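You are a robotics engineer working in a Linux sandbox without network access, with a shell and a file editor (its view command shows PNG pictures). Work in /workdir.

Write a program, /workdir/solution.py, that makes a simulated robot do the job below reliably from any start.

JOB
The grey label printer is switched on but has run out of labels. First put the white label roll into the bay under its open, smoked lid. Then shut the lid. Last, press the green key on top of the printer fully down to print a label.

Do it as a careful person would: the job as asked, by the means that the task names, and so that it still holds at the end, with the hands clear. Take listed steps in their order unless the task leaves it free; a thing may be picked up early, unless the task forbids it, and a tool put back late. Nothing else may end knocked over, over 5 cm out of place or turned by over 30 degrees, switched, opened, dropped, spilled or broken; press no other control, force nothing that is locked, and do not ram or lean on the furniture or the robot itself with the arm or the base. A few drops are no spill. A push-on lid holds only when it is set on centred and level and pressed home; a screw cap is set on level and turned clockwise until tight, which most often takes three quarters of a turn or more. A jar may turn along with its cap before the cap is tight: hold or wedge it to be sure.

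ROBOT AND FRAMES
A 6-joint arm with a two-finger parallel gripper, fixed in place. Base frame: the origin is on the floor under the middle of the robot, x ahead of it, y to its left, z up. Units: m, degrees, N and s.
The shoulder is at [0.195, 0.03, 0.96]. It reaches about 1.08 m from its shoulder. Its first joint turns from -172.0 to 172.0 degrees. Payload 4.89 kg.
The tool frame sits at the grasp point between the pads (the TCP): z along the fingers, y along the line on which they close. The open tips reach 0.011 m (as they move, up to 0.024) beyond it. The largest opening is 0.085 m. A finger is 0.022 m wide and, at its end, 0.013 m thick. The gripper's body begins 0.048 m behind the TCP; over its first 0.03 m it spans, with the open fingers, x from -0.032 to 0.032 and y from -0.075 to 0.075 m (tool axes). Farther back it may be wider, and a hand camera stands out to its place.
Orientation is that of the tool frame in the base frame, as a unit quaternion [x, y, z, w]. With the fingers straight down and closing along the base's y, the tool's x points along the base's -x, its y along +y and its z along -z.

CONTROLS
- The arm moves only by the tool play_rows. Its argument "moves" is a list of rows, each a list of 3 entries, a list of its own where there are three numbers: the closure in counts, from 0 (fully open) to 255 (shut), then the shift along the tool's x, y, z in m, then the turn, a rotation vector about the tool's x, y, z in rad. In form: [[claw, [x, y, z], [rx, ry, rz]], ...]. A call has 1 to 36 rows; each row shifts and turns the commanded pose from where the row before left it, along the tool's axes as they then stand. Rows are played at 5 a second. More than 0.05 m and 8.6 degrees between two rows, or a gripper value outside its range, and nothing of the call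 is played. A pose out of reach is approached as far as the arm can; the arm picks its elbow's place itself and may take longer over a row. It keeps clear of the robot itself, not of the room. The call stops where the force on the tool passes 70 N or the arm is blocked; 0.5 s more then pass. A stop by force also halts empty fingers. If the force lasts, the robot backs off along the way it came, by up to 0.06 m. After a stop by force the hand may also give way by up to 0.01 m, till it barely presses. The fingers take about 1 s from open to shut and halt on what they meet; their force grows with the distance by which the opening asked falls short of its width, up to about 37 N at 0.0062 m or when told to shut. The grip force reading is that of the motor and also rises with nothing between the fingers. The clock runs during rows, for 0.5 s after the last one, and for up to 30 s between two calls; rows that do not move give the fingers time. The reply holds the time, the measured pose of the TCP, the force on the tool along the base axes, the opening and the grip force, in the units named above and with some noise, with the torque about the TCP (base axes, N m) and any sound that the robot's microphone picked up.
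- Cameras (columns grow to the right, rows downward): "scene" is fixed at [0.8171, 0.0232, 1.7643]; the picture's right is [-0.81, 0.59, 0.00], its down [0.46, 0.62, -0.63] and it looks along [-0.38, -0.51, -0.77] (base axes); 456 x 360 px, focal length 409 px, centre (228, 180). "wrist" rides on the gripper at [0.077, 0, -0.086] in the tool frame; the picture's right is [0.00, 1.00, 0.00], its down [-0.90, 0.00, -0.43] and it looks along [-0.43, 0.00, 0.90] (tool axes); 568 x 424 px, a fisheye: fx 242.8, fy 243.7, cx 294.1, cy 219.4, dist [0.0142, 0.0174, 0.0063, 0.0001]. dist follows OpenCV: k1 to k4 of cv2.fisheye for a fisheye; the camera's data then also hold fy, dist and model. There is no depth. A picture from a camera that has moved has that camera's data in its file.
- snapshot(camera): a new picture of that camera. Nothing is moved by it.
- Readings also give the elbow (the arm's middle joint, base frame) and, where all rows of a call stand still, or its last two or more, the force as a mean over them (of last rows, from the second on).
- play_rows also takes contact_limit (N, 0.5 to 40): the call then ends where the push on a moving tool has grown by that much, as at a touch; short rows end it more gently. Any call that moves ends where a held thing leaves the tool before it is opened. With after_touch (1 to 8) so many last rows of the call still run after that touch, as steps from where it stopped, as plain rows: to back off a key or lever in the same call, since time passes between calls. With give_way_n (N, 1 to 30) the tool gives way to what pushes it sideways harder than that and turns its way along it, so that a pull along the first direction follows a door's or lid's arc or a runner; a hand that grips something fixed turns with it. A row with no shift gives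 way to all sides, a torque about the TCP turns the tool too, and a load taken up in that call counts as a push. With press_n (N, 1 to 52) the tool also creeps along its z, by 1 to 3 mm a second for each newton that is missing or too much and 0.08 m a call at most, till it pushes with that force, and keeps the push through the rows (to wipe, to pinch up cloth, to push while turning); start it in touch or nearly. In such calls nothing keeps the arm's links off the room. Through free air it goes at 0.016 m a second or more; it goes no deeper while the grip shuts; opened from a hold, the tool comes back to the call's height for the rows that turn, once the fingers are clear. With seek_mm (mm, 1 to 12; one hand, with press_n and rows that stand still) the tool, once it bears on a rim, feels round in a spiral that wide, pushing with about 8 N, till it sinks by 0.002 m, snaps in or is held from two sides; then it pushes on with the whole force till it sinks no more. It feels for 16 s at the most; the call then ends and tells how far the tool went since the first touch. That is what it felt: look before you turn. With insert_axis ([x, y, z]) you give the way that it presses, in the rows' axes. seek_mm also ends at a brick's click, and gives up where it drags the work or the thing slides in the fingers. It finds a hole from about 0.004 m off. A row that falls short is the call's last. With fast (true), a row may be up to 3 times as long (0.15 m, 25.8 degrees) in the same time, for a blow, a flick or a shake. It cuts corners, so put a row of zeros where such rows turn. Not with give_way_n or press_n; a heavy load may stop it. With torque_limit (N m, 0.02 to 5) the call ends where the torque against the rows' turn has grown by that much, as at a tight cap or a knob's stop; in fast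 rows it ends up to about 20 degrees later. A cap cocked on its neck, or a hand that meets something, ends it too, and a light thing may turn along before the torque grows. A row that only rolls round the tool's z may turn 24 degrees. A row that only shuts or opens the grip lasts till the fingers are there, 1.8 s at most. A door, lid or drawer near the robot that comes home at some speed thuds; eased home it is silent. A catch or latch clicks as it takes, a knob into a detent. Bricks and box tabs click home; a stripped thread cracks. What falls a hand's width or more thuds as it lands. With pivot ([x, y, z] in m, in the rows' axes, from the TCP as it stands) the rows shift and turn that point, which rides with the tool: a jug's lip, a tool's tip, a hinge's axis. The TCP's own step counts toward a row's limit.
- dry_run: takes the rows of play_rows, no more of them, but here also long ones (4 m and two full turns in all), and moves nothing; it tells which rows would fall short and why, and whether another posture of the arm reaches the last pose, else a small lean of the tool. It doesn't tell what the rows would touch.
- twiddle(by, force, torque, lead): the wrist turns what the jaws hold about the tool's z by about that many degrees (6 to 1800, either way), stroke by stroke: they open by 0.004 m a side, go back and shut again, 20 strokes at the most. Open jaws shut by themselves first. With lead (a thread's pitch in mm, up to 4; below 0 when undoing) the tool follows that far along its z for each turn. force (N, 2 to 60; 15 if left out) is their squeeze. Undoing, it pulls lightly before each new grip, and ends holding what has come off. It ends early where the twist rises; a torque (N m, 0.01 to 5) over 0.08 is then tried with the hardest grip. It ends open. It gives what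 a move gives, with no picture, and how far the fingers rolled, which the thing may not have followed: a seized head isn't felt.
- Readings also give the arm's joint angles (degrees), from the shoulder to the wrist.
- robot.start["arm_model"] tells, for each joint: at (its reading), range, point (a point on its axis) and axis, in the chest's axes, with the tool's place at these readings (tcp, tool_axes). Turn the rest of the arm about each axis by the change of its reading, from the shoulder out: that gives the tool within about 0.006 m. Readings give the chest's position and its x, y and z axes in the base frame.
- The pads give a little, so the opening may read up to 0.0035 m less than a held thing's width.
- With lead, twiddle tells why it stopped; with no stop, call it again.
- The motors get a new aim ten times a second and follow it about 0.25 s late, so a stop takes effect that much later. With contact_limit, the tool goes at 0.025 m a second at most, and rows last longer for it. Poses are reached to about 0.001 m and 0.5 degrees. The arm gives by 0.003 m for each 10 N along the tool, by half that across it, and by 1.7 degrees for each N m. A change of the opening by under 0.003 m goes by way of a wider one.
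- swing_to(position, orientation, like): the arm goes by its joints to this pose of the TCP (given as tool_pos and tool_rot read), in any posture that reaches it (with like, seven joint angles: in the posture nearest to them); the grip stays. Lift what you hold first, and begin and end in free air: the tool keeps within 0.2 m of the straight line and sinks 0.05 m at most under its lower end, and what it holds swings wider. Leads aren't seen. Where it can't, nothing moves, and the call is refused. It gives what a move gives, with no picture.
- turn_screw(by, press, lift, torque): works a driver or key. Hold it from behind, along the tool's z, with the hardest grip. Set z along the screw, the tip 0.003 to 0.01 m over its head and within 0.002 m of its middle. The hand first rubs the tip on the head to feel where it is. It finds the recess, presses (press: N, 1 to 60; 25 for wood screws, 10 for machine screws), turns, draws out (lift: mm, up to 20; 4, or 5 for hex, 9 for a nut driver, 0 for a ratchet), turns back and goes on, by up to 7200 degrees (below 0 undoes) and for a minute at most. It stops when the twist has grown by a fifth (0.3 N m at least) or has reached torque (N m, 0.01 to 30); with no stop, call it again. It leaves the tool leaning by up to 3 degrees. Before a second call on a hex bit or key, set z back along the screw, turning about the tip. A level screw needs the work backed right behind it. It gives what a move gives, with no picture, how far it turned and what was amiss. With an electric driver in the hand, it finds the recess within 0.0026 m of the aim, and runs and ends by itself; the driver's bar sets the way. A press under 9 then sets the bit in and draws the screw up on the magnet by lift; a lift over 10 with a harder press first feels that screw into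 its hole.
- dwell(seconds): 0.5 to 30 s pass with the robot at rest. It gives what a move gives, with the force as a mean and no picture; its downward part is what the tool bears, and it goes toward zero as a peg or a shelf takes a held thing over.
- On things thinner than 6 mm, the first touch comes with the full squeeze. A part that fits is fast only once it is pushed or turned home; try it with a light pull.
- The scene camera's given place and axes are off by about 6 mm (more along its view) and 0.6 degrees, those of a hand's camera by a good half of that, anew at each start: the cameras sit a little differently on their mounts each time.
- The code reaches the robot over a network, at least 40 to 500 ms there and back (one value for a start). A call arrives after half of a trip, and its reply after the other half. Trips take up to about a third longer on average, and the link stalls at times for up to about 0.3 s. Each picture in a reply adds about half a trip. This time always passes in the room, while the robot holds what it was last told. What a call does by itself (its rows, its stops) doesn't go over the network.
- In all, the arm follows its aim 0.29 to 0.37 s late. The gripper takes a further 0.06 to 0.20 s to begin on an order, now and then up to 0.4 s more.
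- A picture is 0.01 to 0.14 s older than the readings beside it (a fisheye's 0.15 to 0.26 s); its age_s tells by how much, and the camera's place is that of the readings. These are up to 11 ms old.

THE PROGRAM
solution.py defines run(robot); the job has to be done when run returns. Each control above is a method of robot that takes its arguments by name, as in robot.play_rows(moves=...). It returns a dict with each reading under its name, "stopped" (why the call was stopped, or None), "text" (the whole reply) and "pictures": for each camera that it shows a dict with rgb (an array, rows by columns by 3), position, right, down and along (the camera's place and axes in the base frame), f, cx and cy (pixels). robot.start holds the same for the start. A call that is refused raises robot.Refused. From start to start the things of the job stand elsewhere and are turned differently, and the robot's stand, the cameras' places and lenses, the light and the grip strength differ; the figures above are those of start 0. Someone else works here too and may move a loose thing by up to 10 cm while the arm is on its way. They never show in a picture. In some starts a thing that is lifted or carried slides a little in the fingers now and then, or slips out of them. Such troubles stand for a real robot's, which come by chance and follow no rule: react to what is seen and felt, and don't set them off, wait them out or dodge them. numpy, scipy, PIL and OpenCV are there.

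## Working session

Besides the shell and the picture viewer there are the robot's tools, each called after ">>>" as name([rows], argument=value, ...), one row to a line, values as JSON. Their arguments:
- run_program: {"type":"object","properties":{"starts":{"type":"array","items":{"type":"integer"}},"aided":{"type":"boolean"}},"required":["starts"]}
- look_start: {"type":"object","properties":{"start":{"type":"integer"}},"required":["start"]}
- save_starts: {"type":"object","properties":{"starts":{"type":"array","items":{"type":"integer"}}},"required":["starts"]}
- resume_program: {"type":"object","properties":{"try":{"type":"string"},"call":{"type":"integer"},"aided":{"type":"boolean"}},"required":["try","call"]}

Start 0 reads:
t: 0.0
tool_pos: [0.2833, -0.3803, 1.2554]
tool_rot: [0.0, 1.0, 0.0, 0.0]
contact_force: [0.2, -0.1, -1.0]
moment: [-0.01, 0.02, -0.02]
finger_gap: 0.0851
grip_force: 0.0
joint angles: [-77.3, -7.3, 0.0, 80.2, 72.8, 90.0, -77.3]
elbow: [0.0546, 0.0562, 1.3831]
chest position: [-0.0, -0.0, 0.9599]
chest axes: [[1.0, 0.0002, 0.0], [-0.0002, 1.0, 0.0], [0.0, 0.0, 1.0]]
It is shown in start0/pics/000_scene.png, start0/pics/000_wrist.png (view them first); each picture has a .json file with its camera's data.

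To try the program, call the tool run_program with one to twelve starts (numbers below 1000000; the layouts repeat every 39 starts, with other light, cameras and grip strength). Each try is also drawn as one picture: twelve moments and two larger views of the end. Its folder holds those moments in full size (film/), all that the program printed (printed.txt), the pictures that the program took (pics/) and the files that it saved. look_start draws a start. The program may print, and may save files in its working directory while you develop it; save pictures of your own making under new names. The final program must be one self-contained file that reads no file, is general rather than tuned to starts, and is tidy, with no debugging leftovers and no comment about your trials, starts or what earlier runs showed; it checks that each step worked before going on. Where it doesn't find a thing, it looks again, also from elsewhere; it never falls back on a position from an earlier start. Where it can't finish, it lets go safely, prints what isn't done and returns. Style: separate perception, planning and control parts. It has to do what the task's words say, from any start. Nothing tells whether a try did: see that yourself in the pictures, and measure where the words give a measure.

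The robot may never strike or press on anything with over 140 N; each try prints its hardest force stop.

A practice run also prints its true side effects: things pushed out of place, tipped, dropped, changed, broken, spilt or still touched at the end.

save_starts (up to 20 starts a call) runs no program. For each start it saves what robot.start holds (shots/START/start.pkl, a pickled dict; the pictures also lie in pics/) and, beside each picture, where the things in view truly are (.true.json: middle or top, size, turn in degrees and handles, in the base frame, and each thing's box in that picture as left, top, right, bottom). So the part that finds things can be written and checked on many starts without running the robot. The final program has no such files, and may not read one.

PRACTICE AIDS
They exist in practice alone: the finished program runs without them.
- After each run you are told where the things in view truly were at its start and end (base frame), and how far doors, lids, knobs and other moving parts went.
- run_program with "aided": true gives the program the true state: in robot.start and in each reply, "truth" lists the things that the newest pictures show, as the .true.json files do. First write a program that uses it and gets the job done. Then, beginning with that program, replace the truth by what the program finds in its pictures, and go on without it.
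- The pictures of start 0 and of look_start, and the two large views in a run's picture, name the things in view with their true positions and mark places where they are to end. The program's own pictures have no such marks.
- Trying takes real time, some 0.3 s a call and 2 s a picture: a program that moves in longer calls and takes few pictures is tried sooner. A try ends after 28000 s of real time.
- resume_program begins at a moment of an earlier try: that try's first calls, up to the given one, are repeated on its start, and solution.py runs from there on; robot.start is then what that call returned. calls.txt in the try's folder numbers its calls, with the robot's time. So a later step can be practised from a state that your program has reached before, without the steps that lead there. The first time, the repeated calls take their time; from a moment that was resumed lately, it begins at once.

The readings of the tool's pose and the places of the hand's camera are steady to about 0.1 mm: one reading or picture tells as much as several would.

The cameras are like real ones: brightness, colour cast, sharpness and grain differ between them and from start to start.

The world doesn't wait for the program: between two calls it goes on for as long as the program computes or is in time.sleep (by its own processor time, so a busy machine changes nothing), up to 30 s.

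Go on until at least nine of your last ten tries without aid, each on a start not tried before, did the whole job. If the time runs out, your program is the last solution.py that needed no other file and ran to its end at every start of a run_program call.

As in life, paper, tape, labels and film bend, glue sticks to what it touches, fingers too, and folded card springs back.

```bash
cd /workdir; ls -laR . | head -50; cat start0/pics/*.json; nproc; free -g; python3 -c "import cv2, scipy, numpy; print(cv2.__version__, scipy.__version__, numpy.__version__)"; pip list 2>/dev/null
```

```text
.:
total 16
drwxr-xr-x  4 agent agent 4096 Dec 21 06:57 .
drwxr-xr-x 22 root  root  4096 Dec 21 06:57 ..
drwxr-xr-x  2 agent agent 4096 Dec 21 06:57 pics
drwxr-xr-x  3 agent agent 4096 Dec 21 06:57 start0

./pics:
total 8
drwxr-xr-x 2 agent agent 4096 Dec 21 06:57 .
drwxr-xr-x 4 agent agent 4096 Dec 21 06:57 ..

./start0:
total 12
drwxr-xr-x 3 agent agent 4096 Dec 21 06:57 .
drwxr-xr-x 4 agent agent 4096 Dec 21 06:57 ..
drwxr-xr-x 2 agent agent 4096 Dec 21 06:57 pics

./start0/pics:
total 552
drwxr-xr-x 2 agent agent   4096 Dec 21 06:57 .
drwxr-xr-x 3 agent agent   4096 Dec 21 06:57 ..
-rw-r--r-- 1 agent agent    198 Jan  1  1970 000_scene.json
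-rw-r--r-- 1 agent agent 230268 Jan  1  1970 000_scene.png
-rw-r--r-- 1 agent agent    264 Jan  1  1970 000_wrist.json
-rw-r--r-- 1 agent agent 314763 Jan  1  1970 000_wrist.png
{"position": [0.8171, 0.0232, 1.7643], "right": [-0.8051, 0.5932, 0.0], "down": [0.4595, 0.6236, -0.6324], "along": [-0.3751, -0.5091, -0.7747], "f": 409.1, "cx": 228.0, "cy": 180.0, "age_s": 0.037}{"position": [0.2057, -0.38, 1.341], "right": [0.0008, 1.0, 0.0005], "down": [0.9029, -0.0009, 0.43], "along": [0.43, 0.0002, -0.9029], "f": 242.8, "cx": 294.1, "cy": 219.4, "fy": 243.7, "dist": [0.0142, 0.0174, 0.0063, 0.0001], "model": "fisheye", "age_s": 0.202}2
               total        used        free      shared  buff/cache   available
Mem:               3           0           3           0           0           3
Swap:              0           0           0
4.12.0 1.16.1 2.3.5
```

View /workdir/start0/pics/000_scene.png

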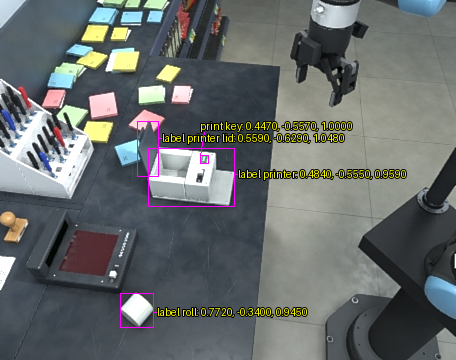

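View /workdir/start0/pics/000_wrist.png

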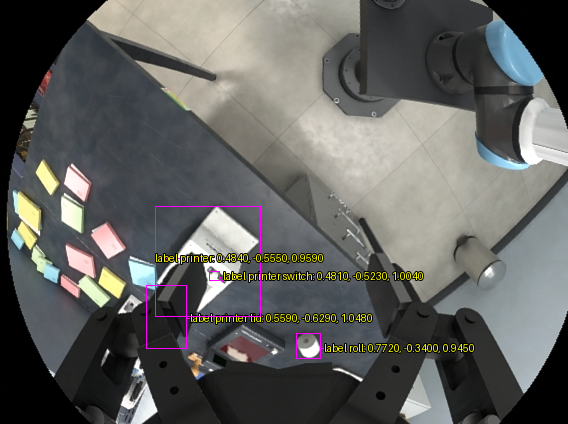

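>>> save_starts(starts=[0,1,2,3,4,5,6,7,8,9,10,11,12,13,14,15,16,17,18,19])

```text
shots/0: start.pkl, pics/000_scene.true.json, pics/000_wrist.true.json
shots/1: start.pkl, pics/000_scene.true.json, pics/000_wrist.true.json
shots/2: start.pkl, pics/000_scene.true.json, pics/000_wrist.true.json
shots/3: start.pkl, pics/000_scene.true.json, pics/000_wrist.true.json
shots/4: start.pkl, pics/000_scene.true.json, pics/000_wrist.true.json
shots/5: start.pkl, pics/000_scene.true.json, pics/000_wrist.true.json
shots/6: start.pkl, pics/000_scene.true.json, pics/000_wrist.true.json
shots/7: start.pkl, pics/000_scene.true.json, pics/000_wrist.true.json
shots/8: start.pkl, pics/000_scene.true.json, pics/000_wrist.true.json
shots/9: start.pkl, pics/000_scene.true.json, pics/000_wrist.true.json
shots/10: start.pkl, pics/000_scene.true.json, pics/000_wrist.true.json
shots/11: start.pkl, pics/000_scene.true.json, pics/000_wrist.true.json
shots/12: start.pkl, pics/000_scene.true.json, pics/000_wrist.true.json
shots/13: start.pkl, pics/000_scene.true.json, pics/000_wrist.true.json
shots/14: start.pkl, pics/000_scene.true.json, pics/000_wrist.true.json
shots/15: start.pkl, pics/000_scene.true.json, pics/000_wrist.true.json
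shots/16: start.pkl, pics/000_scene.true.json, pics/000_wrist.true.json
shots/17: start.pkl, pics/000_scene.true.json, pics/000_wrist.true.json
shots/18: start.pkl, pics/000_scene.true.json, pics/000_wrist.true.json
shots/19: start.pkl, pics/000_scene.true.json, pics/000_wrist.true.json
```

```bash
cd /workdir; ls -R shots/0; cat shots/0/pics/*.true.json; echo; python3 -c "
import pickle
s=pickle.load(open('shots/0/start.pkl','rb'))
for k,v in s.items():
    if k=='pictures':
        for c,p in v.items():
            print(c,{a:(b if a!='rgb' else b.shape) for a,b in p.items()})
    else: print(k,repr(v))
"
```

```text
shots/0:
pics
start.pkl

shots/0/pics:
000_scene.json
000_scene.png
000_scene.true.json
000_wrist.json
000_wrist.png
000_wrist.true.json
{"time_s": 0.0, "things": [{"name": "label roll", "centre": [0.772, -0.34, 0.945], "size": [0.043, 0.051, 0.051], "yaw": -163.0, "tilt": 0, "foot_top_z": [0.92, 0.971], "box": [120, 293, 153, 327]}, {"name": "label printer lid", "centre": [0.559, -0.629, 1.048], "handles": [[0.566, -0.636, 1.099]], "moves": "turns", "axis": [0.71, 0.71, 0.0], "pivot": [0.555, -0.626, 1.002], "now": 95.0, "shut_open": [0.0, 105.0], "box": [137, 121, 158, 176]}, {"name": "print key", "centre": [0.447, -0.557, 1.0], "handles": [[0.447, -0.557, 1.003]], "moves": "slides", "axis": [0.0, 0.0, -1.0], "now": -0.0, "shut_open": [0.0, 0.002], "box": [200, 155, 208, 163]}, {"name": "label printer switch", "centre": [0.481, -0.523, 1.004], "handles": [[0.481, -0.523, 1.004]], "moves": "slides", "axis": [-0.71, -0.71, 0.0], "now": 0.012, "shut_open": [0.0, 0.012]}, {"name": "label printer", "centre": [0.484, -0.555, 0.959], "size": [0.11, 0.2, 0.078], "yaw": -135.0, "tilt": 0, "foot_top_z": [0.92, 0.998], "box": [148, 148, 234, 206]}]}{"time_s": 0.0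, "things": [{"name": "label roll", "centre": [0.772, -0.34, 0.945], "size": [0.043, 0.051, 0.051], "yaw": -163.0, "tilt": 0, "foot_top_z": [0.92, 0.971], "box": [296, 333, 320, 358]}, {"name": "label printer lid", "centre": [0.559, -0.629, 1.048], "handles": [[0.566, -0.636, 1.099]], "moves": "turns", "axis": [0.71, 0.71, 0.0], "pivot": [0.555, -0.626, 1.002], "now": 95.0, "shut_open": [0.0, 105.0], "box": [146, 285, 186, 348]}, {"name": "print key", "centre": [0.447, -0.557, 1.0], "handles": [[0.447, -0.557, 1.003]], "moves": "slides", "axis": [0.0, 0.0, -1.0], "now": -0.0, "shut_open": [0.0, 0.002]}, {"name": "label printer switch", "centre": [0.481, -0.523, 1.004], "handles": [[0.481, -0.523, 1.004]], "moves": "slides", "axis": [-0.71, -0.71, 0.0], "now": 0.012, "shut_open": [0.0, 0.012], "box": [209, 271, 219, 280]}, {"name": "label printer", "centre": [0.484, -0.555, 0.959], "size": [0.11, 0.2, 0.078], "yaw": -135.0, "tilt": 0, "foot_top_z": [0.92, 0.998], "box": [155, 206, 260, 316]}]}
stopped None
text 't: 0.0\ntool_pos: [0.2833, -0.3803, 1.2554]\ntool_rot: [0.0, 1.0, 0.0, 0.0]\ncontact_force: [0.2, -0.1, -1.0]\nmoment: [-0.01, 0.02, -0.02]\nfinger_gap: 0.0851\ngrip_force: 0.0\njoint angles: [-77.3, -7.3, 0.0, 80.2, 72.8, 90.0, -77.3]\nelbow: [0.0546, 0.0562, 1.3831]\nchest position: [-0.0, -0.0, 0.9599]\nchest axes: [[1.0, 0.0002, 0.0], [-0.0002, 1.0, 0.0], [0.0, 0.0, 1.0]]'
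t 0.0
tool_pos [0.2833, -0.3803, 1.2554]
tool_rot [0.0, 1.0, 0.0, 0.0]
contact_force [0.2, -0.1, -1.0]
moment [-0.01, 0.02, -0.02]
finger_gap 0.0851
grip_force 0.0
joint angles [-77.3, -7.3, 0.0, 80.2, 72.8, 90.0, -77.3]
elbow [0.0546, 0.0562, 1.3831]
chest position [-0.0, -0.0, 0.9599]
chest axes [[1.0, 0.0002, 0.0], [-0.0002, 1.0, 0.0], [0.0, 0.0, 1.0]]
scene {'position': array([0.8171, 0.0232, 1.7643]), 'right': array([-0.8051,  0.5932,  0.    ]), 'down': array([ 0.4595,  0.6236, -0.6324]), 'along': array([-0.3751, -0.5091, -0.7747]), 'f': 409.1, 'cx': 228.0, 'cy': 180.0, 'age_s': 0.037, 'rgb': (360, 456, 3)}
wrist {'position': array([ 0.2057, -0.38  ,  1.341 ]), 'right': array([8.e-04, 1.e+00, 5.e-04]), 'down': array([ 9.029e-01, -9.000e-04,  4.300e-01]), 'along': array([ 4.300e-01,  2.000e-04, -9.029e-01]), 'f': 242.8, 'cx': 294.1, 'cy': 219.4, 'fy': 243.7, 'dist': array([0.0142, 0.0174, 0.0063, 0.0001]), 'model': 'fisheye', 'age_s': 0.202, 'rgb': (424, 568, 3)}
arm_model {'at': [-77.29, -7.34, 0.0, 80.15, 72.81, 90.0, -77.3], 'range': [[-170.0, 170.0], [-95.0, 112.0], [0.0, 0.0], [2.0, 164.0], [-66.0, 273.0], [-170.0, 170.0], [-175.0, 175.0]], 'point': [[0.06, 0.0, 0.0], [0.1946, 0.0304, 0.0], [0.1946, 0.0304, 0.0], [0.0549, 0.0545, 0.4215], [0.1373, -0.3108, 0.5374], [0.2612, -0.2829, 0.5374], [0.2831, -0.3804, 0.4374]], 'axis': [[0.0, 0.0, 1.0], [0.9755, 0.22, 0.0], [0.0, 0.0, 0.0], [0.9755, 0.22, 0.0], [-0.9755, -0.22, 0.0], [-0.22, 0.9755, -0.0001], [0.0, -0.0001, -1.0]], 'slides': [False, False, False, False, False, False, False], 'tcp': [0.2831, -0.3804, 0.2953], 'tool_axes': [[-1.0, -0.0002, 0.0], [-0.0002, 1.0, -0.0001], [0.0, -0.0001, -1.0]]}
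```

>>> save_starts(starts=[20,21,22,23,24,25,26,27,28,29,30,31,32,33,34,35,36,37,38])

```text
shots/20: start.pkl, pics/000_scene.true.json, pics/000_wrist.true.json
shots/21: start.pkl, pics/000_scene.true.json, pics/000_wrist.true.json
shots/22: start.pkl, pics/000_scene.true.json, pics/000_wrist.true.json
shots/23: start.pkl, pics/000_scene.true.json, pics/000_wrist.true.json
shots/24: start.pkl, pics/000_scene.true.json, pics/000_wrist.true.json
shots/25: start.pkl, pics/000_scene.true.json, pics/000_wrist.true.json
shots/26: start.pkl, pics/000_scene.true.json, pics/000_wrist.true.json
shots/27: start.pkl, pics/000_scene.true.json, pics/000_wrist.true.json
shots/28: start.pkl, pics/000_scene.true.json, pics/000_wrist.true.json
shots/29: start.pkl, pics/000_scene.true.json, pics/000_wrist.true.json
shots/30: start.pkl, pics/000_scene.true.json, pics/000_wrist.true.json
shots/31: start.pkl, pics/000_scene.true.json, pics/000_wrist.true.json
shots/32: start.pkl, pics/000_scene.true.json, pics/000_wrist.true.json
shots/33: start.pkl, pics/000_scene.true.json, pics/000_wrist.true.json
shots/34: start.pkl, pics/000_scene.true.json, pics/000_wrist.true.json
shots/35: start.pkl, pics/000_scene.true.json, pics/000_wrist.true.json
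shots/36: start.pkl, pics/000_scene.true.json, pics/000_wrist.true.json
shots/37: start.pkl, pics/000_scene.true.json, pics/000_wrist.true.json
shots/38: start.pkl, pics/000_scene.true.json, pics/000_wrist.true.json
```

```bash
cd /workdir; mkdir -p dev; cat > dev/summ.py <<'E'
import pickle, json, numpy as np, cv2
for i in range(39):
    s=pickle.load(open(f'shots/{i}/start.pkl','rb'))
    T={}
    for c in ('scene','wrist'):
        for t in json.load(open(f'shots/{i}/pics/000_{c}.true.json'))['things']:
            T.setdefault(t['name'],t)
    r=T.get('label roll');p=T.get('label printer');l=T.get('label printer lid');k=T.get('print key');sw=T.get('label printer switch')
    yaw=np.radians(p['yaw']);R=np.array([[np.cos(yaw),-np.sin(yaw),0],[np.sin(yaw),np.cos(yaw),0],[0,0,1]])
    loc=lambda x:np.round((np.array(x)-p['centre'])@R*1000).astype(int).tolist()
    print(i,'roll',r['centre'],r['size'],r['yaw'],r['tilt'],'| P',p['centre'],p['size'],p['yaw'],'piv',loc(l['pivot']),'h',loc(l['handles'][0]),l['now'],'key',loc(k['handles'][0]),'sw',loc(sw['centre']) if sw else None, [n for n in T if n not in('label roll','label printer','label printer lid','print key','label printer switch')])
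for i in range(39):
    s=pickle.load(open(f'shots/{i}/start.pkl','rb'))
    print(i,s['tool_pos'],s['tool_rot'],s['joint angles'],s['chest position'],s['pictures']['scene']['position'],s['pictures']['scene']['f'],s['pictures']['wrist']['f'],s['pictures']['scene']['rgb'].shape,s['pictures']['wrist']['rgb'].shape)
for b in range(0,39,12):
    ims=[pickle.load(open(f'shots/{i}/start.pkl','rb'))['pictures']['scene']['rgb'].copy() for i in range(b,min(39,b+12))]
    for j,im in enumerate(ims): cv2.putText(im,str(b+j),(5,20),0,0.7,(255,255,0),2)
    while len(ims)<12: ims.append(ims[0]*0)
    cv2.imwrite(f'dev/sheet{b//12}.png',np.vstack([np.hstack(ims[r*4:r*4+4]) for r in range(3)])[:,:,::-1])
E
python3 dev/summ.py
```

```text
0 roll [0.772, -0.34, 0.945] [0.043, 0.051, 0.051] -163.0 0 | P [0.484, -0.555, 0.959] [0.11, 0.2, 0.078] -135.0 piv [0, 100, 43] h [-1, 115, 140] 95.0 key [28, -25, 44] sw [-21, -25, 45] []
1 roll [0.71, -0.348, 0.945] [0.043, 0.051, 0.051] 87.0 0 | P [0.484, -0.555, 0.959] [0.11, 0.2, 0.078] -135.0 piv [0, 100, 43] h [-1, 115, 140] 95.0 key [28, -25, 44] sw [-21, -25, 45] ['roll bay']
2 roll [0.442, -0.279, 0.945] [0.043, 0.051, 0.051] -64.0 0 | P [0.414, -0.484, 0.959] [0.11, 0.2, 0.078] -135.0 piv [1, 100, 43] h [1, 115, 140] 95.0 key [28, -25, 44] sw [-20, -25, 45] ['roll bay']Traceback (most recent call last):
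  File "/workdir/dev/summ.py", line 9, in <module>
    yaw=np.radians(p['yaw']);R=np.array([[np.cos(yaw),-np.sin(yaw),0],[np.sin(yaw),np.cos(yaw),0],[0,0,1]])
                   ~^^^^^^^
TypeError: 'NoneType' object is not subscriptable
```

```bash
cd /workdir; cat shots/1/pics/*.true.json; echo; echo; cat shots/3/pics/*.true.json; cat > dev/summ.py <<'E'
import pickle, json, numpy as np, cv2
for i in range(39):
    s=pickle.load(open(f'shots/{i}/start.pkl','rb'))
    T={}
    for c in ('scene','wrist'):
        for t in json.load(open(f'shots/{i}/pics/000_{c}.true.json'))['things']:
            T.setdefault(t['name'],t)
    r=T.get('label roll');p=T.get('label printer');l=T.get('label printer lid');k=T.get('print key');sw=T.get('label printer switch')
    print(i,end=' ')
    if r: print('roll',r['centre'],r['size'],r['yaw'],r['tilt'],end=' ')
    if p:
        yaw=np.radians(p['yaw']);R=np.array([[np.cos(yaw),-np.sin(yaw),0],[np.sin(yaw),np.cos(yaw),0],[0,0,1]])
        loc=lambda x:np.round((np.array(x)-p['centre'])@R*1000).astype(int).tolist()
        print('| P',p['centre'],p['size'],p['yaw'],end=' ')
        if l: print('piv',loc(l['pivot']),'h',loc(l['handles'][0]),l['now'],end=' ')
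        if k: print('key',loc(k['handles'][0]),end=' ')
        if sw: print('sw',loc(sw['centre']),end=' ')
        if 'roll bay' in T: print('bay',loc(T['roll bay']['centre']),end=' ')
    else: print(list(T),end='')
    print()
for i in range(39):
    s=pickle.load(open(f'shots/{i}/start.pkl','rb'))
    print(i,s['tool_pos'],s['tool_rot'],s['joint angles'],s['chest position'],s['pictures']['scene']['position'],s['pictures']['scene']['f'],s['pictures']['wrist']['f'],s['pictures']['scene']['rgb'].shape,s['pictures']['wrist']['rgb'].shape)
for b in range(0,39,12):
    ims=[pickle.load(open(f'shots/{i}/start.pkl','rb'))['pictures']['scene']['rgb'].copy() for i in range(b,min(39,b+12))]
    for j,im in enumerate(ims): cv2.putText(im,str(b+j),(5,20),0,0.7,(255,255,0),2)
    while len(ims)<12: ims.append(ims[0]*0)
    cv2.imwrite(f'dev/sheet{b//12}.png',np.vstack([np.hstack(ims[r*4:r*4+4]) for r in range(3)])[:,:,::-1])
E
python3 dev/summ.py
```

```text
{"time_s": 0.0, "things": [{"name": "label roll", "centre": [0.71, -0.348, 0.945], "size": [0.043, 0.051, 0.051], "yaw": 87.0, "tilt": 0, "foot_top_z": [0.92, 0.971], "box": [160, 145, 184, 171]}, {"name": "roll bay", "top": [0.52, -0.59, 0.932], "size": [0.07, 0.078], "yaw": -135.0}, {"name": "label printer lid", "centre": [0.559, -0.629, 1.048], "handles": [[0.566, -0.636, 1.099]], "moves": "turns", "axis": [0.71, 0.71, 0.0], "pivot": [0.555, -0.626, 1.002], "now": 95.0, "shut_open": [0.0, 105.0], "box": [301, 151, 360, 216]}, {"name": "print key", "centre": [0.447, -0.557, 1.0], "handles": [[0.447, -0.557, 1.003]], "moves": "slides", "axis": [0.0, 0.0, -1.0], "now": -0.0, "shut_open": [0.0, 0.002], "box": [285, 250, 301, 265]}, {"name": "label printer switch", "centre": [0.481, -0.523, 1.004], "handles": [[0.481, -0.523,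 1.004]], "moves": "slides", "axis": [-0.71, -0.71, 0.0], "now": 0.012, "shut_open": [0.0, 0.012], "box": [266, 234, 276, 244]}, {"name": "label printer", "centre": [0.484, -0.555, 0.959], "size": [0.11, 0.2, 0.078], "yaw": -135.0, "tilt": 0, "foot_top_z": [0.92, 0.998], "box": [228, 186, 347, 314]}]}{"time_s": 0.0, "things": [{"name": "label roll", "centre": [0.71, -0.348, 0.945], "size": [0.043, 0.051, 0.051], "yaw": 87.0, "tilt": 0, "foot_top_z": [0.92, 0.971], "box": [246, 287, 268, 311]}, {"name": "roll bay", "top": [0.52, -0.59, 0.932], "size": [0.07, 0.078], "yaw": -135.0}, {"name": "label printer lid", "centre": [0.559, -0.629, 1.048], "handles": [[0.566, -0.636, 1.099]], "moves": "turns", "axis": [0.71, 0.71, 0.0], "pivot": [0.555, -0.626, 1.002], "now": 95.0, "shut_open": [0.0, 105.0], "box": [73, 236, 141, 302]}, {"name": "print key", "centre": [0.447, -0.557, 1.0], "handles": [[0.447, -0.557, 1.003]], "moves": "slides", "axis": [0.0, 0.0, -1.0], "now": -0.0, "shut_open": [0.0, 0.002], "box": [126, 195, 139, 210]}, {"name": "label printer switch", "centre": [0.481, -0.523, 1.004], "handles": [[0.481, -0.523, 1.004]], "moves": "slides", "axis": [-0.71, -0.71, 0.0], "now": 0.012, "shut_open": [0.0, 0.012], "box": [146, 215, 155, 225]}, {"name": "label printer", "centre": [0.484, -0.555, 0.959], "size": [0.11, 0.2, 0.078], "yaw": -135.0, "tilt": 0, "foot_top_z": [0.92, 0.998], "box": [105, 151, 202, 270]}]}

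{"time_s": 0.0, "things": [{"name": "label roll", "centre": [0.464, -0.365, 0.945], "size": [0.043, 0.051, 0.051], "yaw": -165.0, "tilt": 0, "foot_top_z": [0.92, 0.971], "box": [183, 274, 219, 311]}, {"name": "label printer lid", "centre": [0.523, -0.594, 1.048], "handles": [[0.53, -0.601, 1.099]], "moves": "turns", "axis": [0.71, 0.71, 0.0], "pivot": [0.52, -0.59, 1.002], "now": 95.0, "shut_open": [0.0, 105.0], "box": [83, 175, 108, 243]}, {"name": "print key", "centre": [0.412, -0.522, 1.0], "handles": [[0.412, -0.522, 1.003]], "moves": "slides", "axis": [0.0, 0.0, -1.0], "now": -0.0, "shut_open": [0.0, 0.002], "box": [162, 214, 171, 223]}]}{"time_s": 0.0, "things": [{"name": "label roll", "centre": [0.464, -0.365, 0.945], "size": [0.043, 0.051, 0.051], "yaw": -165.0, "tilt": 0, "foot_top_z": [0.92, 0.971], "box": [125, 155, 157, 184]}, {"name": "label printer lid", "centre": [0.523, -0.594, 1.048], "handles": [[0.53, -0.601, 1.099]], "moves": "turns", "axis": [0.71, 0.71, 0.0], "pivot": [0.52, -0.59, 1.002], "now": 95.0, "shut_open": [0.0, 105.0], "box": [19, 191, 76, 245]}, {"name": "print key", "centre": [0.412, -0.522, 1.0], "handles": [[0.412, -0.522, 1.003]], "moves": "slides", "axis": [0.0, 0.0, -1.0], "now": -0.0, "shut_open": [0.0, 0.002], "box": [63, 151, 74, 166]}]}0 roll [0.772, -0.34, 0.945] [0.043, 0.051, 0.051] -163.0 0 | P [0.484, -0.555, 0.959] [0.11, 0.2, 0.078] -135.0 piv [0, 100, 43] h [-1, 115, 140] 95.0 key [28, -25, 44] sw [-21, -25, 45] 
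1 roll [0.71, -0.348, 0.945] [0.043, 0.051, 0.051] 87.0 0 | P [0.484, -0.555, 0.959] [0.11, 0.2, 0.078] -135.0 piv [0, 100, 43] h [-1, 115, 140] 95.0 key [28, -25, 44] sw [-21, -25, 45] Traceback (most recent call last):
  File "/workdir/dev/summ.py", line 18, in <module>
    if 'roll bay' in T: print('bay',loc(T['roll bay']['centre']),end=' ')
                                        ~~~~~~~~~~~~~^^^^^^^^^^
KeyError: 'centre'
```

```bash
cd /workdir; sed -i "s/T\['roll bay'\]\['centre'\])/T['roll bay']['top']),T['roll bay']['size']/" dev/summ.py; python3 dev/summ.py
```

```text
0 roll [0.772, -0.34, 0.945] [0.043, 0.051, 0.051] -163.0 0 | P [0.484, -0.555, 0.959] [0.11, 0.2, 0.078] -135.0 piv [0, 100, 43] h [-1, 115, 140] 95.0 key [28, -25, 44] sw [-21, -25, 45] 
1 roll [0.71, -0.348, 0.945] [0.043, 0.051, 0.051] 87.0 0 | P [0.484, -0.555, 0.959] [0.11, 0.2, 0.078] -135.0 piv [0, 100, 43] h [-1, 115, 140] 95.0 key [28, -25, 44] sw [-21, -25, 45] bay [-1, 50, -27] [0.07, 0.078] 
2 roll [0.442, -0.279, 0.945] [0.043, 0.051, 0.051] -64.0 0 | P [0.414, -0.484, 0.959] [0.11, 0.2, 0.078] -135.0 piv [1, 100, 43] h [1, 115, 140] 95.0 key [28, -25, 44] sw [-20, -25, 45] bay [1, 50, -27] [0.07, 0.078] 
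3 roll [0.464, -0.365, 0.945] [0.043, 0.051, 0.051] -165.0 0 ['label roll', 'label printer lid', 'print key']
4 roll [0.639, -0.227, 0.945] [0.043, 0.051, 0.051] -175.0 0 | P [0.414, -0.484, 0.959] [0.11, 0.2, 0.078] -135.0 piv [1, 100, 43] h [1, 115, 140] 95.0 key [28, -25, 44] sw [-20, -25, 45] bay [1, 50, -27] [0.07, 0.078] 
5 roll [0.51, -0.254, 0.945] [0.043, 0.051, 0.051] -130.0 0 ['label roll', 'label printer lid', 'print key', 'label printer switch']
6 roll [0.685, -0.397, 0.945] [0.043, 0.051, 0.051] 4.0 0 | P [0.52, -0.52, 0.959] [0.11, 0.2, 0.078] -135.0 piv [-1, 100, 43] h [0, 115, 140] 95.0 key [28, -25, 44] sw [-20, -25, 45] 
7 roll [0.319, -0.366, 0.945] [0.043, 0.051, 0.051] -30.0 0 | P [0.414, -0.484, 0.959] [0.11, 0.2, 0.078] -135.0 piv [1, 100, 43] h [1, 115, 140] 95.0 key [28, -25, 44] sw [-20, -25, 45] bay [1, 50, -27] [0.07, 0.078] 
8 roll [0.736, -0.319, 0.945] [0.043, 0.051, 0.051] 131.0 0 ['label roll', 'roll bay', 'label printer lid', 'print key', 'barcode reader switch', 'label printer switch']
9 roll [0.675, -0.257, 0.945] [0.043, 0.051, 0.051] -53.0 0 ['label roll', 'label printer lid', 'print key', 'label printer switch']
10 roll [0.612, -0.313, 0.945] [0.043, 0.051, 0.051] -179.0 0 ['label roll', 'label printer lid', 'print key']
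11 roll [0.549, -0.289, 0.945] [0.043, 0.051, 0.051] -56.0 0 ['label roll', 'label printer lid', 'print key']
12 roll [0.6, -0.109, 0.945] [0.043, 0.051, 0.051] 73.0 0 ['label roll', 'roll bay', 'label printer lid', 'print key', 'label printer switch']
13 roll [0.484, -0.201, 0.945] [0.043, 0.051, 0.051] -168.0 0 ['label roll', 'label printer lid', 'print key', 'label printer switch']
14 roll [0.56, -0.386, 0.945] [0.043, 0.051, 0.051] 80.0 0 ['label roll', 'label printer lid', 'print key', 'label printer switch']
15 roll [0.532, -0.13, 0.945] [0.043, 0.051, 0.051] -11.0 0 | P [0.414, -0.484, 0.959] [0.11, 0.2, 0.078] -135.0 piv [1, 100, 43] h [1, 115, 140] 95.0 key [28, -25, 44] sw [-19, -25, 45] 
16 roll [0.668, -0.236, 0.945] [0.043, 0.051, 0.051] -49.0 0 ['label roll', 'label printer lid', 'print key', 'label printer switch']
17 roll [0.587, -0.485, 0.945] [0.043, 0.051, 0.051] 144.0 0 ['label roll', 'roll bay', 'label printer lid', 'print key']
18 roll [0.632, -0.14, 0.945] [0.043, 0.051, 0.051] -86.0 0 | P [0.449, -0.449, 0.959] [0.11, 0.2, 0.078] -135.0 piv [0, 100, 43] h [0, 115, 140] 95.0 key [28, -25, 44] sw [-20, -25, 45] bay [0, 49, -27] [0.07, 0.078] 
19 roll [0.604, -0.602, 0.945] [0.043, 0.051, 0.051] -13.0 0 ['label roll', 'label printer lid', 'print key']
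20 roll [0.54, -0.187, 0.945] [0.043, 0.051, 0.051] 124.0 0 ['label roll', 'label printer lid', 'print key']
21 roll [0.511, -0.163, 0.945] [0.043, 0.051, 0.051] 165.0 0 ['label roll', 'label printer lid', 'print key']
22 roll [0.64, -0.108, 0.945] [0.043, 0.051, 0.051] 17.0 0 | P [0.449, -0.449, 0.959] [0.11, 0.2, 0.078] -135.0 piv [0, 100, 43] h [0, 115, 140] 95.0 key [28, -25, 44] sw [-21, -25, 45] bay [0, 49, -27] [0.07, 0.078] 
23 roll [0.604, -0.421, 0.945] [0.043, 0.051, 0.051] 113.0 0 | P [0.414, -0.555, 0.959] [0.11, 0.2, 0.078] -135.0 piv [1, 100, 43] h [0, 115, 140] 95.0 key [28, -25, 44] sw [-20, -25, 45] 
24 roll [0.646, -0.254, 0.945] [0.043, 0.051, 0.051] -99.0 0 ['label roll', 'label printer lid', 'print key']
25 roll [0.583, -0.547, 0.945] [0.043, 0.051, 0.051] 4.0 0 | P [0.378, -0.52, 0.959] [0.11, 0.2, 0.078] -135.0 piv [-1, 100, 43] h [-1, 115, 140] 95.0 key [28, -25, 44] sw [-21, -25, 45] bay [-1, 50, -27] [0.07, 0.078] 
26 roll [0.646, -0.173, 0.945] [0.043, 0.051, 0.051] 19.0 0 ['label roll', 'roll bay', 'label printer lid', 'print key', 'label printer switch', 'barcode reader switch']
27 roll [0.513, -0.385, 0.945] [0.043, 0.051, 0.051] -65.0 0 ['label roll', 'label printer lid', 'print key']
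28 roll [0.507, -0.373, 0.945] [0.043, 0.051, 0.051] -167.0 0 ['label roll', 'label printer lid', 'print key', 'label printer switch']
29 roll [0.672, -0.599, 0.945] [0.043, 0.051, 0.051] 73.0 0 ['label roll', 'roll bay', 'label printer lid', 'print key']
30 roll [0.597, -0.416, 0.945] [0.043, 0.051, 0.051] -127.0 0 ['label roll', 'label printer lid', 'print key', 'label printer switch']
31 roll [0.654, -0.214, 0.945] [0.043, 0.051, 0.051] 124.0 0 ['label roll', 'roll bay', 'label printer lid', 'print key']
32 roll [0.611, -0.144, 0.945] [0.043, 0.051, 0.051] -172.0 0 ['label roll', 'roll bay', 'label printer lid', 'print key']
33 roll [0.687, -0.218, 0.945] [0.043, 0.051, 0.051] -26.0 0 | P [0.378, -0.52, 0.959] [0.11, 0.2, 0.078] -135.0 piv [-1, 100, 43] h [-1, 115, 140] 95.0 key [28, -25, 44] sw [-21, -25, 45] 
34 roll [0.404, -0.388, 0.945] [0.043, 0.051, 0.051] 95.0 0 ['label roll', 'roll bay', 'label printer lid', 'print key', 'label printer switch', 'barcode reader switch']
35 roll [0.471, -0.304, 0.945] [0.043, 0.051, 0.051] 112.0 0 ['label roll', 'label printer lid', 'print key']
36 roll [0.528, -0.428, 0.945] [0.043, 0.051, 0.051] 3.0 0 ['label roll', 'label printer lid', 'print key']
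37 roll [0.66, -0.193, 0.945] [0.043, 0.051, 0.051] 51.0 0 ['label roll', 'roll bay', 'label printer lid', 'print key', 'label printer switch']
38 roll [0.685, -0.578, 0.945] [0.043, 0.051, 0.051] 162.0 0 ['label roll', 'roll bay', 'label printer lid', 'print key']
0 [0.2833, -0.3803, 1.2554] [0.0, 1.0, 0.0, 0.0] [-77.3, -7.3, 0.0, 80.2, 72.8, 90.0, -77.3] [-0.0, -0.0, 0.9599] [0.8171 0.0232 1.7643] 409.1 242.8 (360, 456, 3) (424, 568, 3)
1 [0.3928, -0.2658, 1.2661] [-0.001, 1.0, 0.0, 0.0] [-56.9, -9.0, 0.0, 79.9, 70.9, 90.0, -57.0] [-0.0001, 0.0, 0.9598] [ 0.0851 -0.4203  1.7668] 494.5 242.8 (360, 456, 3) (424, 568, 3)
2 [0.3028, -0.3653, 1.2439] [0.0, 1.0, 0.0, 0.0] [-74.2, -8.1, 0.0, 82.6, 74.4, 90.0, -74.2] [0.0001, -0.0, 0.9601] [ 0.2468 -0.8701  1.6624] 494.5 242.8 (360, 456, 3) (424, 568, 3)
3 [0.4454, -0.048, 1.2986] [0.0, 1.0, 0.0, 0.0] [-27.3, -12.3, 0.0, 77.4, 65.0, 90.0, -27.3] [0.0, 0.0001, 0.9599] [0.8705 0.1082 1.6552] 494.5 242.8 (360, 456, 3) (424, 568, 3)
4 [0.4129, -0.2949, 1.2621] [0.0, 1.0, 0.0, 0.0] [-56.8, -4.5, 0.0, 76.6, 72.1, 90.0, -56.9] [-0.0, 0.0001, 0.9601] [ 0.9255 -0.5599  1.7297] 494.5 242.8 (360, 456, 3) (424, 568, 3)
5 [0.0179, -0.4814, 1.2102] [0.0, 1.0, -0.002, 0.0] [-111.1, -3.1, 0.0, 83.1, 80.2, 90.0, -111.1] [0.0, -0.0001, 0.96] [0.8509 0.0166 1.5678] 411.4 242.8 (360, 456, 3) (424, 568, 3)
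6 [0.4499, -0.3341, 1.2527] [0.0, 1.0, 0.0, 0.0] [-55.7, 2.6, 0.0, 71.1, 73.7, 90.0, -55.7] [-0.0002, 0.0, 0.9598] [ 1.0137 -0.0809  1.6194] 472.5 242.8 (360, 456, 3) (424, 568, 3)
7 [0.24, -0.4087, 1.2353] [0.0, 1.0, 0.0, 0.0] [-83.7, -7.3, 0.0, 83.2, 75.9, 90.0, -83.7] [0.0, -0.0, 0.9601] [ 0.6575 -0.1512  1.7384] 494.5 242.8 (360, 456, 3) (424, 568, 3)
8 [0.5018, -0.1788, 1.2312] [0.0, 1.0, 0.0, 0.0] [-38.4, -3.3, 0.0, 80.2, 76.9, 90.0, -38.4] [-0.0001, -0.0001, 0.9601] [ 0.0912 -0.6243  1.7763] 494.5 242.8 (360, 456, 3) (424, 568, 3)
9 [0.1069, -0.4975, 1.2097] [0.0, 1.0, 0.0, 0.0] [-100.2, -0.7, 0.0, 80.8, 80.2, 90.0, -100.2] [-0.0001, -0.0, 0.9602] [0.6081 0.2462 1.5673] 409.2 242.8 (360, 456, 3) (424, 568, 3)
10 [0.3344, -0.197, 1.3153] [0.0, 1.0, 0.0, 0.0] [-59.1, -18.0, 0.0, 78.5, 60.5, 90.0, -59.1] [0.0002, -0.0001, 0.96] [ 1.0853 -0.5528  1.5628] 494.5 242.8 (360, 456, 3) (424, 568, 3)
11 [0.4187, -0.1234, 1.3076] [0.0, 1.0, 0.0, 0.0] [-39.7, -13.0, 0.0, 76.4, 63.4, 90.0, -39.7] [-0.0001, 0.0, 0.96] [ 0.1419 -0.7549  1.6814] 494.5 242.8 (360, 456, 3) (424, 568, 3)
12 [0.4551, -0.0762, 1.2364] [0.0, 1.0, 0.0, 0.0] [-30.4, -13.4, 0.0, 87.8, 74.5, 90.0, -30.4] [-0.0001, -0.0, 0.9599] [ 0.1324 -0.6668  1.6995] 494.5 242.8 (360, 456, 3) (424, 568, 3)
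13 [0.3257, -0.2113, 1.3041] [0.0, 1.0, 0.0, 0.0] [-61.8, -18.5, 0.0, 80.7, 62.2, 90.0, -61.8] [-0.0001, 0.0001, 0.96] [-0.2451 -1.0253  1.6692] 494.5 242.8 (360, 456, 3) (424, 568, 3)
14 [0.4653, -0.0723, 1.238] [0.0, 1.0, 0.0, 0.0] [-29.1, -12.0, 0.0, 86.6, 74.6, 90.0, -29.1] [-0.0001, -0.0001, 0.96] [0.7745 0.1966 1.6107] 494.5 242.8 (360, 456, 3) (424, 568, 3)
15 [0.3347, -0.2891, 1.2597] [0.0, 1.0, 0.0, 0.0] [-66.1, -12.9, 0.0, 83.9, 71.0, 90.0, -66.1] [-0.0001, -0.0, 0.9601] [ 0.7867 -0.6462  1.7717] 494.5 242.8 (360, 456, 3) (424, 568, 3)
16 [0.1009, -0.5157, 1.2871] [0.0, 1.0, 0.0, 0.0] [-100.5, 4.8, 0.0, 63.4, 68.2, 90.0, -100.5] [-0.0001, -0.0001, 0.96] [0.3891 0.3146 1.5578] 452.4 242.8 (360, 456, 3) (424, 568, 3)
17 [0.5, -0.1399, 1.2453] [0.0, 1.0, 0.0, 0.0] [-34.5, -4.9, 0.0, 79.5, 74.7, 90.0, -34.5] [0.0002, 0.0, 0.96] [ 0.947  -0.5526  1.7628] 470.8 242.8 (360, 456, 3) (424, 568, 3)
18 [0.3328, -0.3377, 1.316] [0.0, 1.0, 0.0, 0.0] [-69.0, -5.1, 0.0, 68.6, 63.5, 90.0, -69.0] [-0.0002, 0.0001, 0.96] [0.4566 0.3756 1.5655] 411.1 242.8 (360, 456, 3) (424, 568, 3)
19 [0.3811, -0.0738, 1.3145] [0.0, 1.0, 0.0, 0.001] [-37.0, -19.2, 0.0, 79.4, 60.3, 90.0, -37.0] [-0.0001, 0.0, 0.96] [0.9793 0.0723 1.5601] 475.7 242.8 (360, 456, 3) (424, 568, 3)
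20 [0.3821, -0.0664, 1.3066] [0.0, 1.0, 0.0, 0.001] [-35.7, -19.7, 0.0, 81.0, 61.3, 90.0, -35.7] [-0.0002, -0.0001, 0.9599] [ 0.6743 -0.8532  1.6736] 368.2 242.8 (360, 456, 3) (424, 568, 3)
21 [0.3882, -0.0018, 1.3189] [0.0, 1.0, 0.0, 0.0] [-24.4, -19.0, 0.0, 78.5, 59.5, 90.0, -24.4] [-0.0002, 0.0002, 0.9601] [ 0.1107 -0.8025  1.615 ] 487.8 242.8 (360, 456, 3) (424, 568, 3)
22 [0.2886, -0.3764, 1.321] [0.0, 1.0, 0.0, 0.0] [-76.5, -3.9, 0.0, 66.8, 62.8, 90.0, -76.5] [0.0, 0.0001, 0.9601] [0.6641 0.1614 1.777 ] 361.1 242.8 (360, 456, 3) (424, 568, 3)
23 [0.0878, -0.4661, 1.21] [0.0, 1.0, 0.0, 0.0] [-103.3, -5.2, 0.0, 85.1, 79.9, 90.0, -103.3] [0.0001, 0.0001, 0.9601] [ 0.8776 -0.1404  1.6035] 426.7 242.8 (360, 456, 3) (424, 568, 3)
24 [0.4365, -0.0362, 1.2513] [0.0, 1.0, 0.0, 0.0] [-26.2, -16.1, 0.0, 87.5, 71.4, 90.0, -26.3] [-0.0001, 0.0001, 0.9599] [ 0.9787 -0.1094  1.7572] 426.1 242.8 (360, 456, 3) (424, 568, 3)
25 [0.2002, -0.3325, 1.2973] [0.0, 1.0, 0.0, 0.0] [-88.9, -16.1, 0.0, 80.2, 64.1, 90.0, -88.9] [-0.0001, -0.0001, 0.9599] [ 0.033  -0.6928  1.7338] 494.5 242.8 (360, 456, 3) (424, 568, 3)
26 [0.4555, -0.1318, 1.2462] [-0.001, 1.0, -0.001, 0.0] [-37.1, -11.1, 0.0, 84.6, 73.7, 90.1, -37.2] [-0.0, -0.0001, 0.9601] [ 0.1351 -0.7702  1.6674] 494.5 242.8 (360, 456, 3) (424, 568, 3)
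27 [0.3821, -0.0692, 1.336] [0.0, 1.0, 0.0, 0.001] [-36.2, -17.6, 0.0, 74.7, 57.2, 90.0, -36.2] [-0.0, 0.0001, 0.9601] [-0.1979 -1.059   1.7063] 494.5 242.8 (360, 456, 3) (424, 568, 3)
28 [0.4493, -0.1517, 1.2552] [-0.001, 1.0, -0.001, 0.0] [-39.9, -10.5, 0.0, 82.8, 72.3, 90.1, -40.0] [-0.0001, 0.0003, 0.9598] [-0.2531 -0.9883  1.7129] 494.5 242.8 (360, 456, 3) (424, 568, 3)
29 [0.4737, -0.0234, 1.2303] [0.0, 1.0, 0.0, 0.0] [-22.1, -11.9, 0.0, 87.7, 75.8, 90.0, -22.1] [0.0001, 0.0, 0.9599] [ 0.1528 -0.6389  1.8005] 452.2 242.8 (360, 456, 3) (424, 568, 3)
30 [0.1922, -0.4649, 1.2866] [0.0, 1.0, 0.0, 0.0] [-90.2, 0.0, 0.0, 68.6, 68.5, 90.0, -90.3] [0.0001, -0.0002, 0.9601] [0.47   0.4736 1.6728] 494.5 242.8 (360, 456, 3) (424, 568, 3)
31 [0.4624, -0.1069, 1.2688] [0.0, 1.0, -0.001, 0.001] [-33.7, -10.2, 0.0, 80.5, 70.4, 90.0, -33.7] [0.0001, -0.0, 0.9599] [ 1.0679 -0.5493  1.7051] 494.5 242.8 (360, 456, 3) (424, 568, 3)
32 [0.3861, -0.04, 1.3273] [0.0, 1.0, 0.0, 0.0] [-31.1, -18.3, 0.0, 76.7, 58.4, 90.0, -31.1] [0.0001, 0.0001, 0.9601] [ 0.9861 -0.5105  1.7551] 494.5 242.8 (360, 456, 3) (424, 568, 3)
33 [0.1838, -0.3977, 1.21] [0.0, 1.0, 0.0, 0.0] [-91.5, -12.3, 0.0, 91.0, 78.7, 90.0, -91.5] [-0.0, 0.0001, 0.9598] [0.8817 0.2388 1.548 ] 396.4 242.8 (360, 456, 3) (424, 568, 3)
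34 [0.4494, -0.1517, 1.2532] [-0.001, 1.0, -0.001, 0.0] [-39.9, -10.6, 0.0, 83.2, 72.7, 90.1, -40.0] [0.0001, -0.0001, 0.96] [ 0.1656 -0.7628  1.7414] 489.3 242.8 (360, 456, 3) (424, 568, 3)
35 [0.4484, -0.1059, 1.2683] [0.0, 1.0, 0.0, 0.0] [-34.7, -12.1, 0.0, 81.9, 69.9, 90.0, -34.7] [-0.0001, 0.0, 0.9601] [ 0.4857 -0.9973  1.617 ] 494.5 242.8 (360, 456, 3) (424, 568, 3)
36 [-0.0088, -0.4741, 1.2099] [0.0, 1.0, 0.0, 0.0] [-114.5, -3.6, 0.0, 83.6, 80.1, 90.0, -114.5] [-0.0001, 0.0001, 0.9601] [0.5725 0.0374 1.6544] 467.7 242.8 (360, 456, 3) (424, 568, 3)
37 [0.1964, -0.335, 1.2884] [0.0, 1.0, 0.0, 0.0] [-89.6, -16.5, 0.0, 82.0, 65.5, 90.0, -89.6] [0.0002, 0.0001, 0.9598] [ 0.2195 -0.767   1.7789] 494.5 242.8 (360, 456, 3) (424, 568, 3)
38 [0.0102, -0.4742, 1.2099] [0.0, 1.0, 0.0, 0.0] [-112.3, -3.9, 0.0, 83.9, 80.1, 90.0, -112.4] [0.0002, -0.0001, 0.9599] [ 0.6293 -0.1349  1.8062] 490.6 242.8 (360, 456, 3) (424, 568, 3)
```

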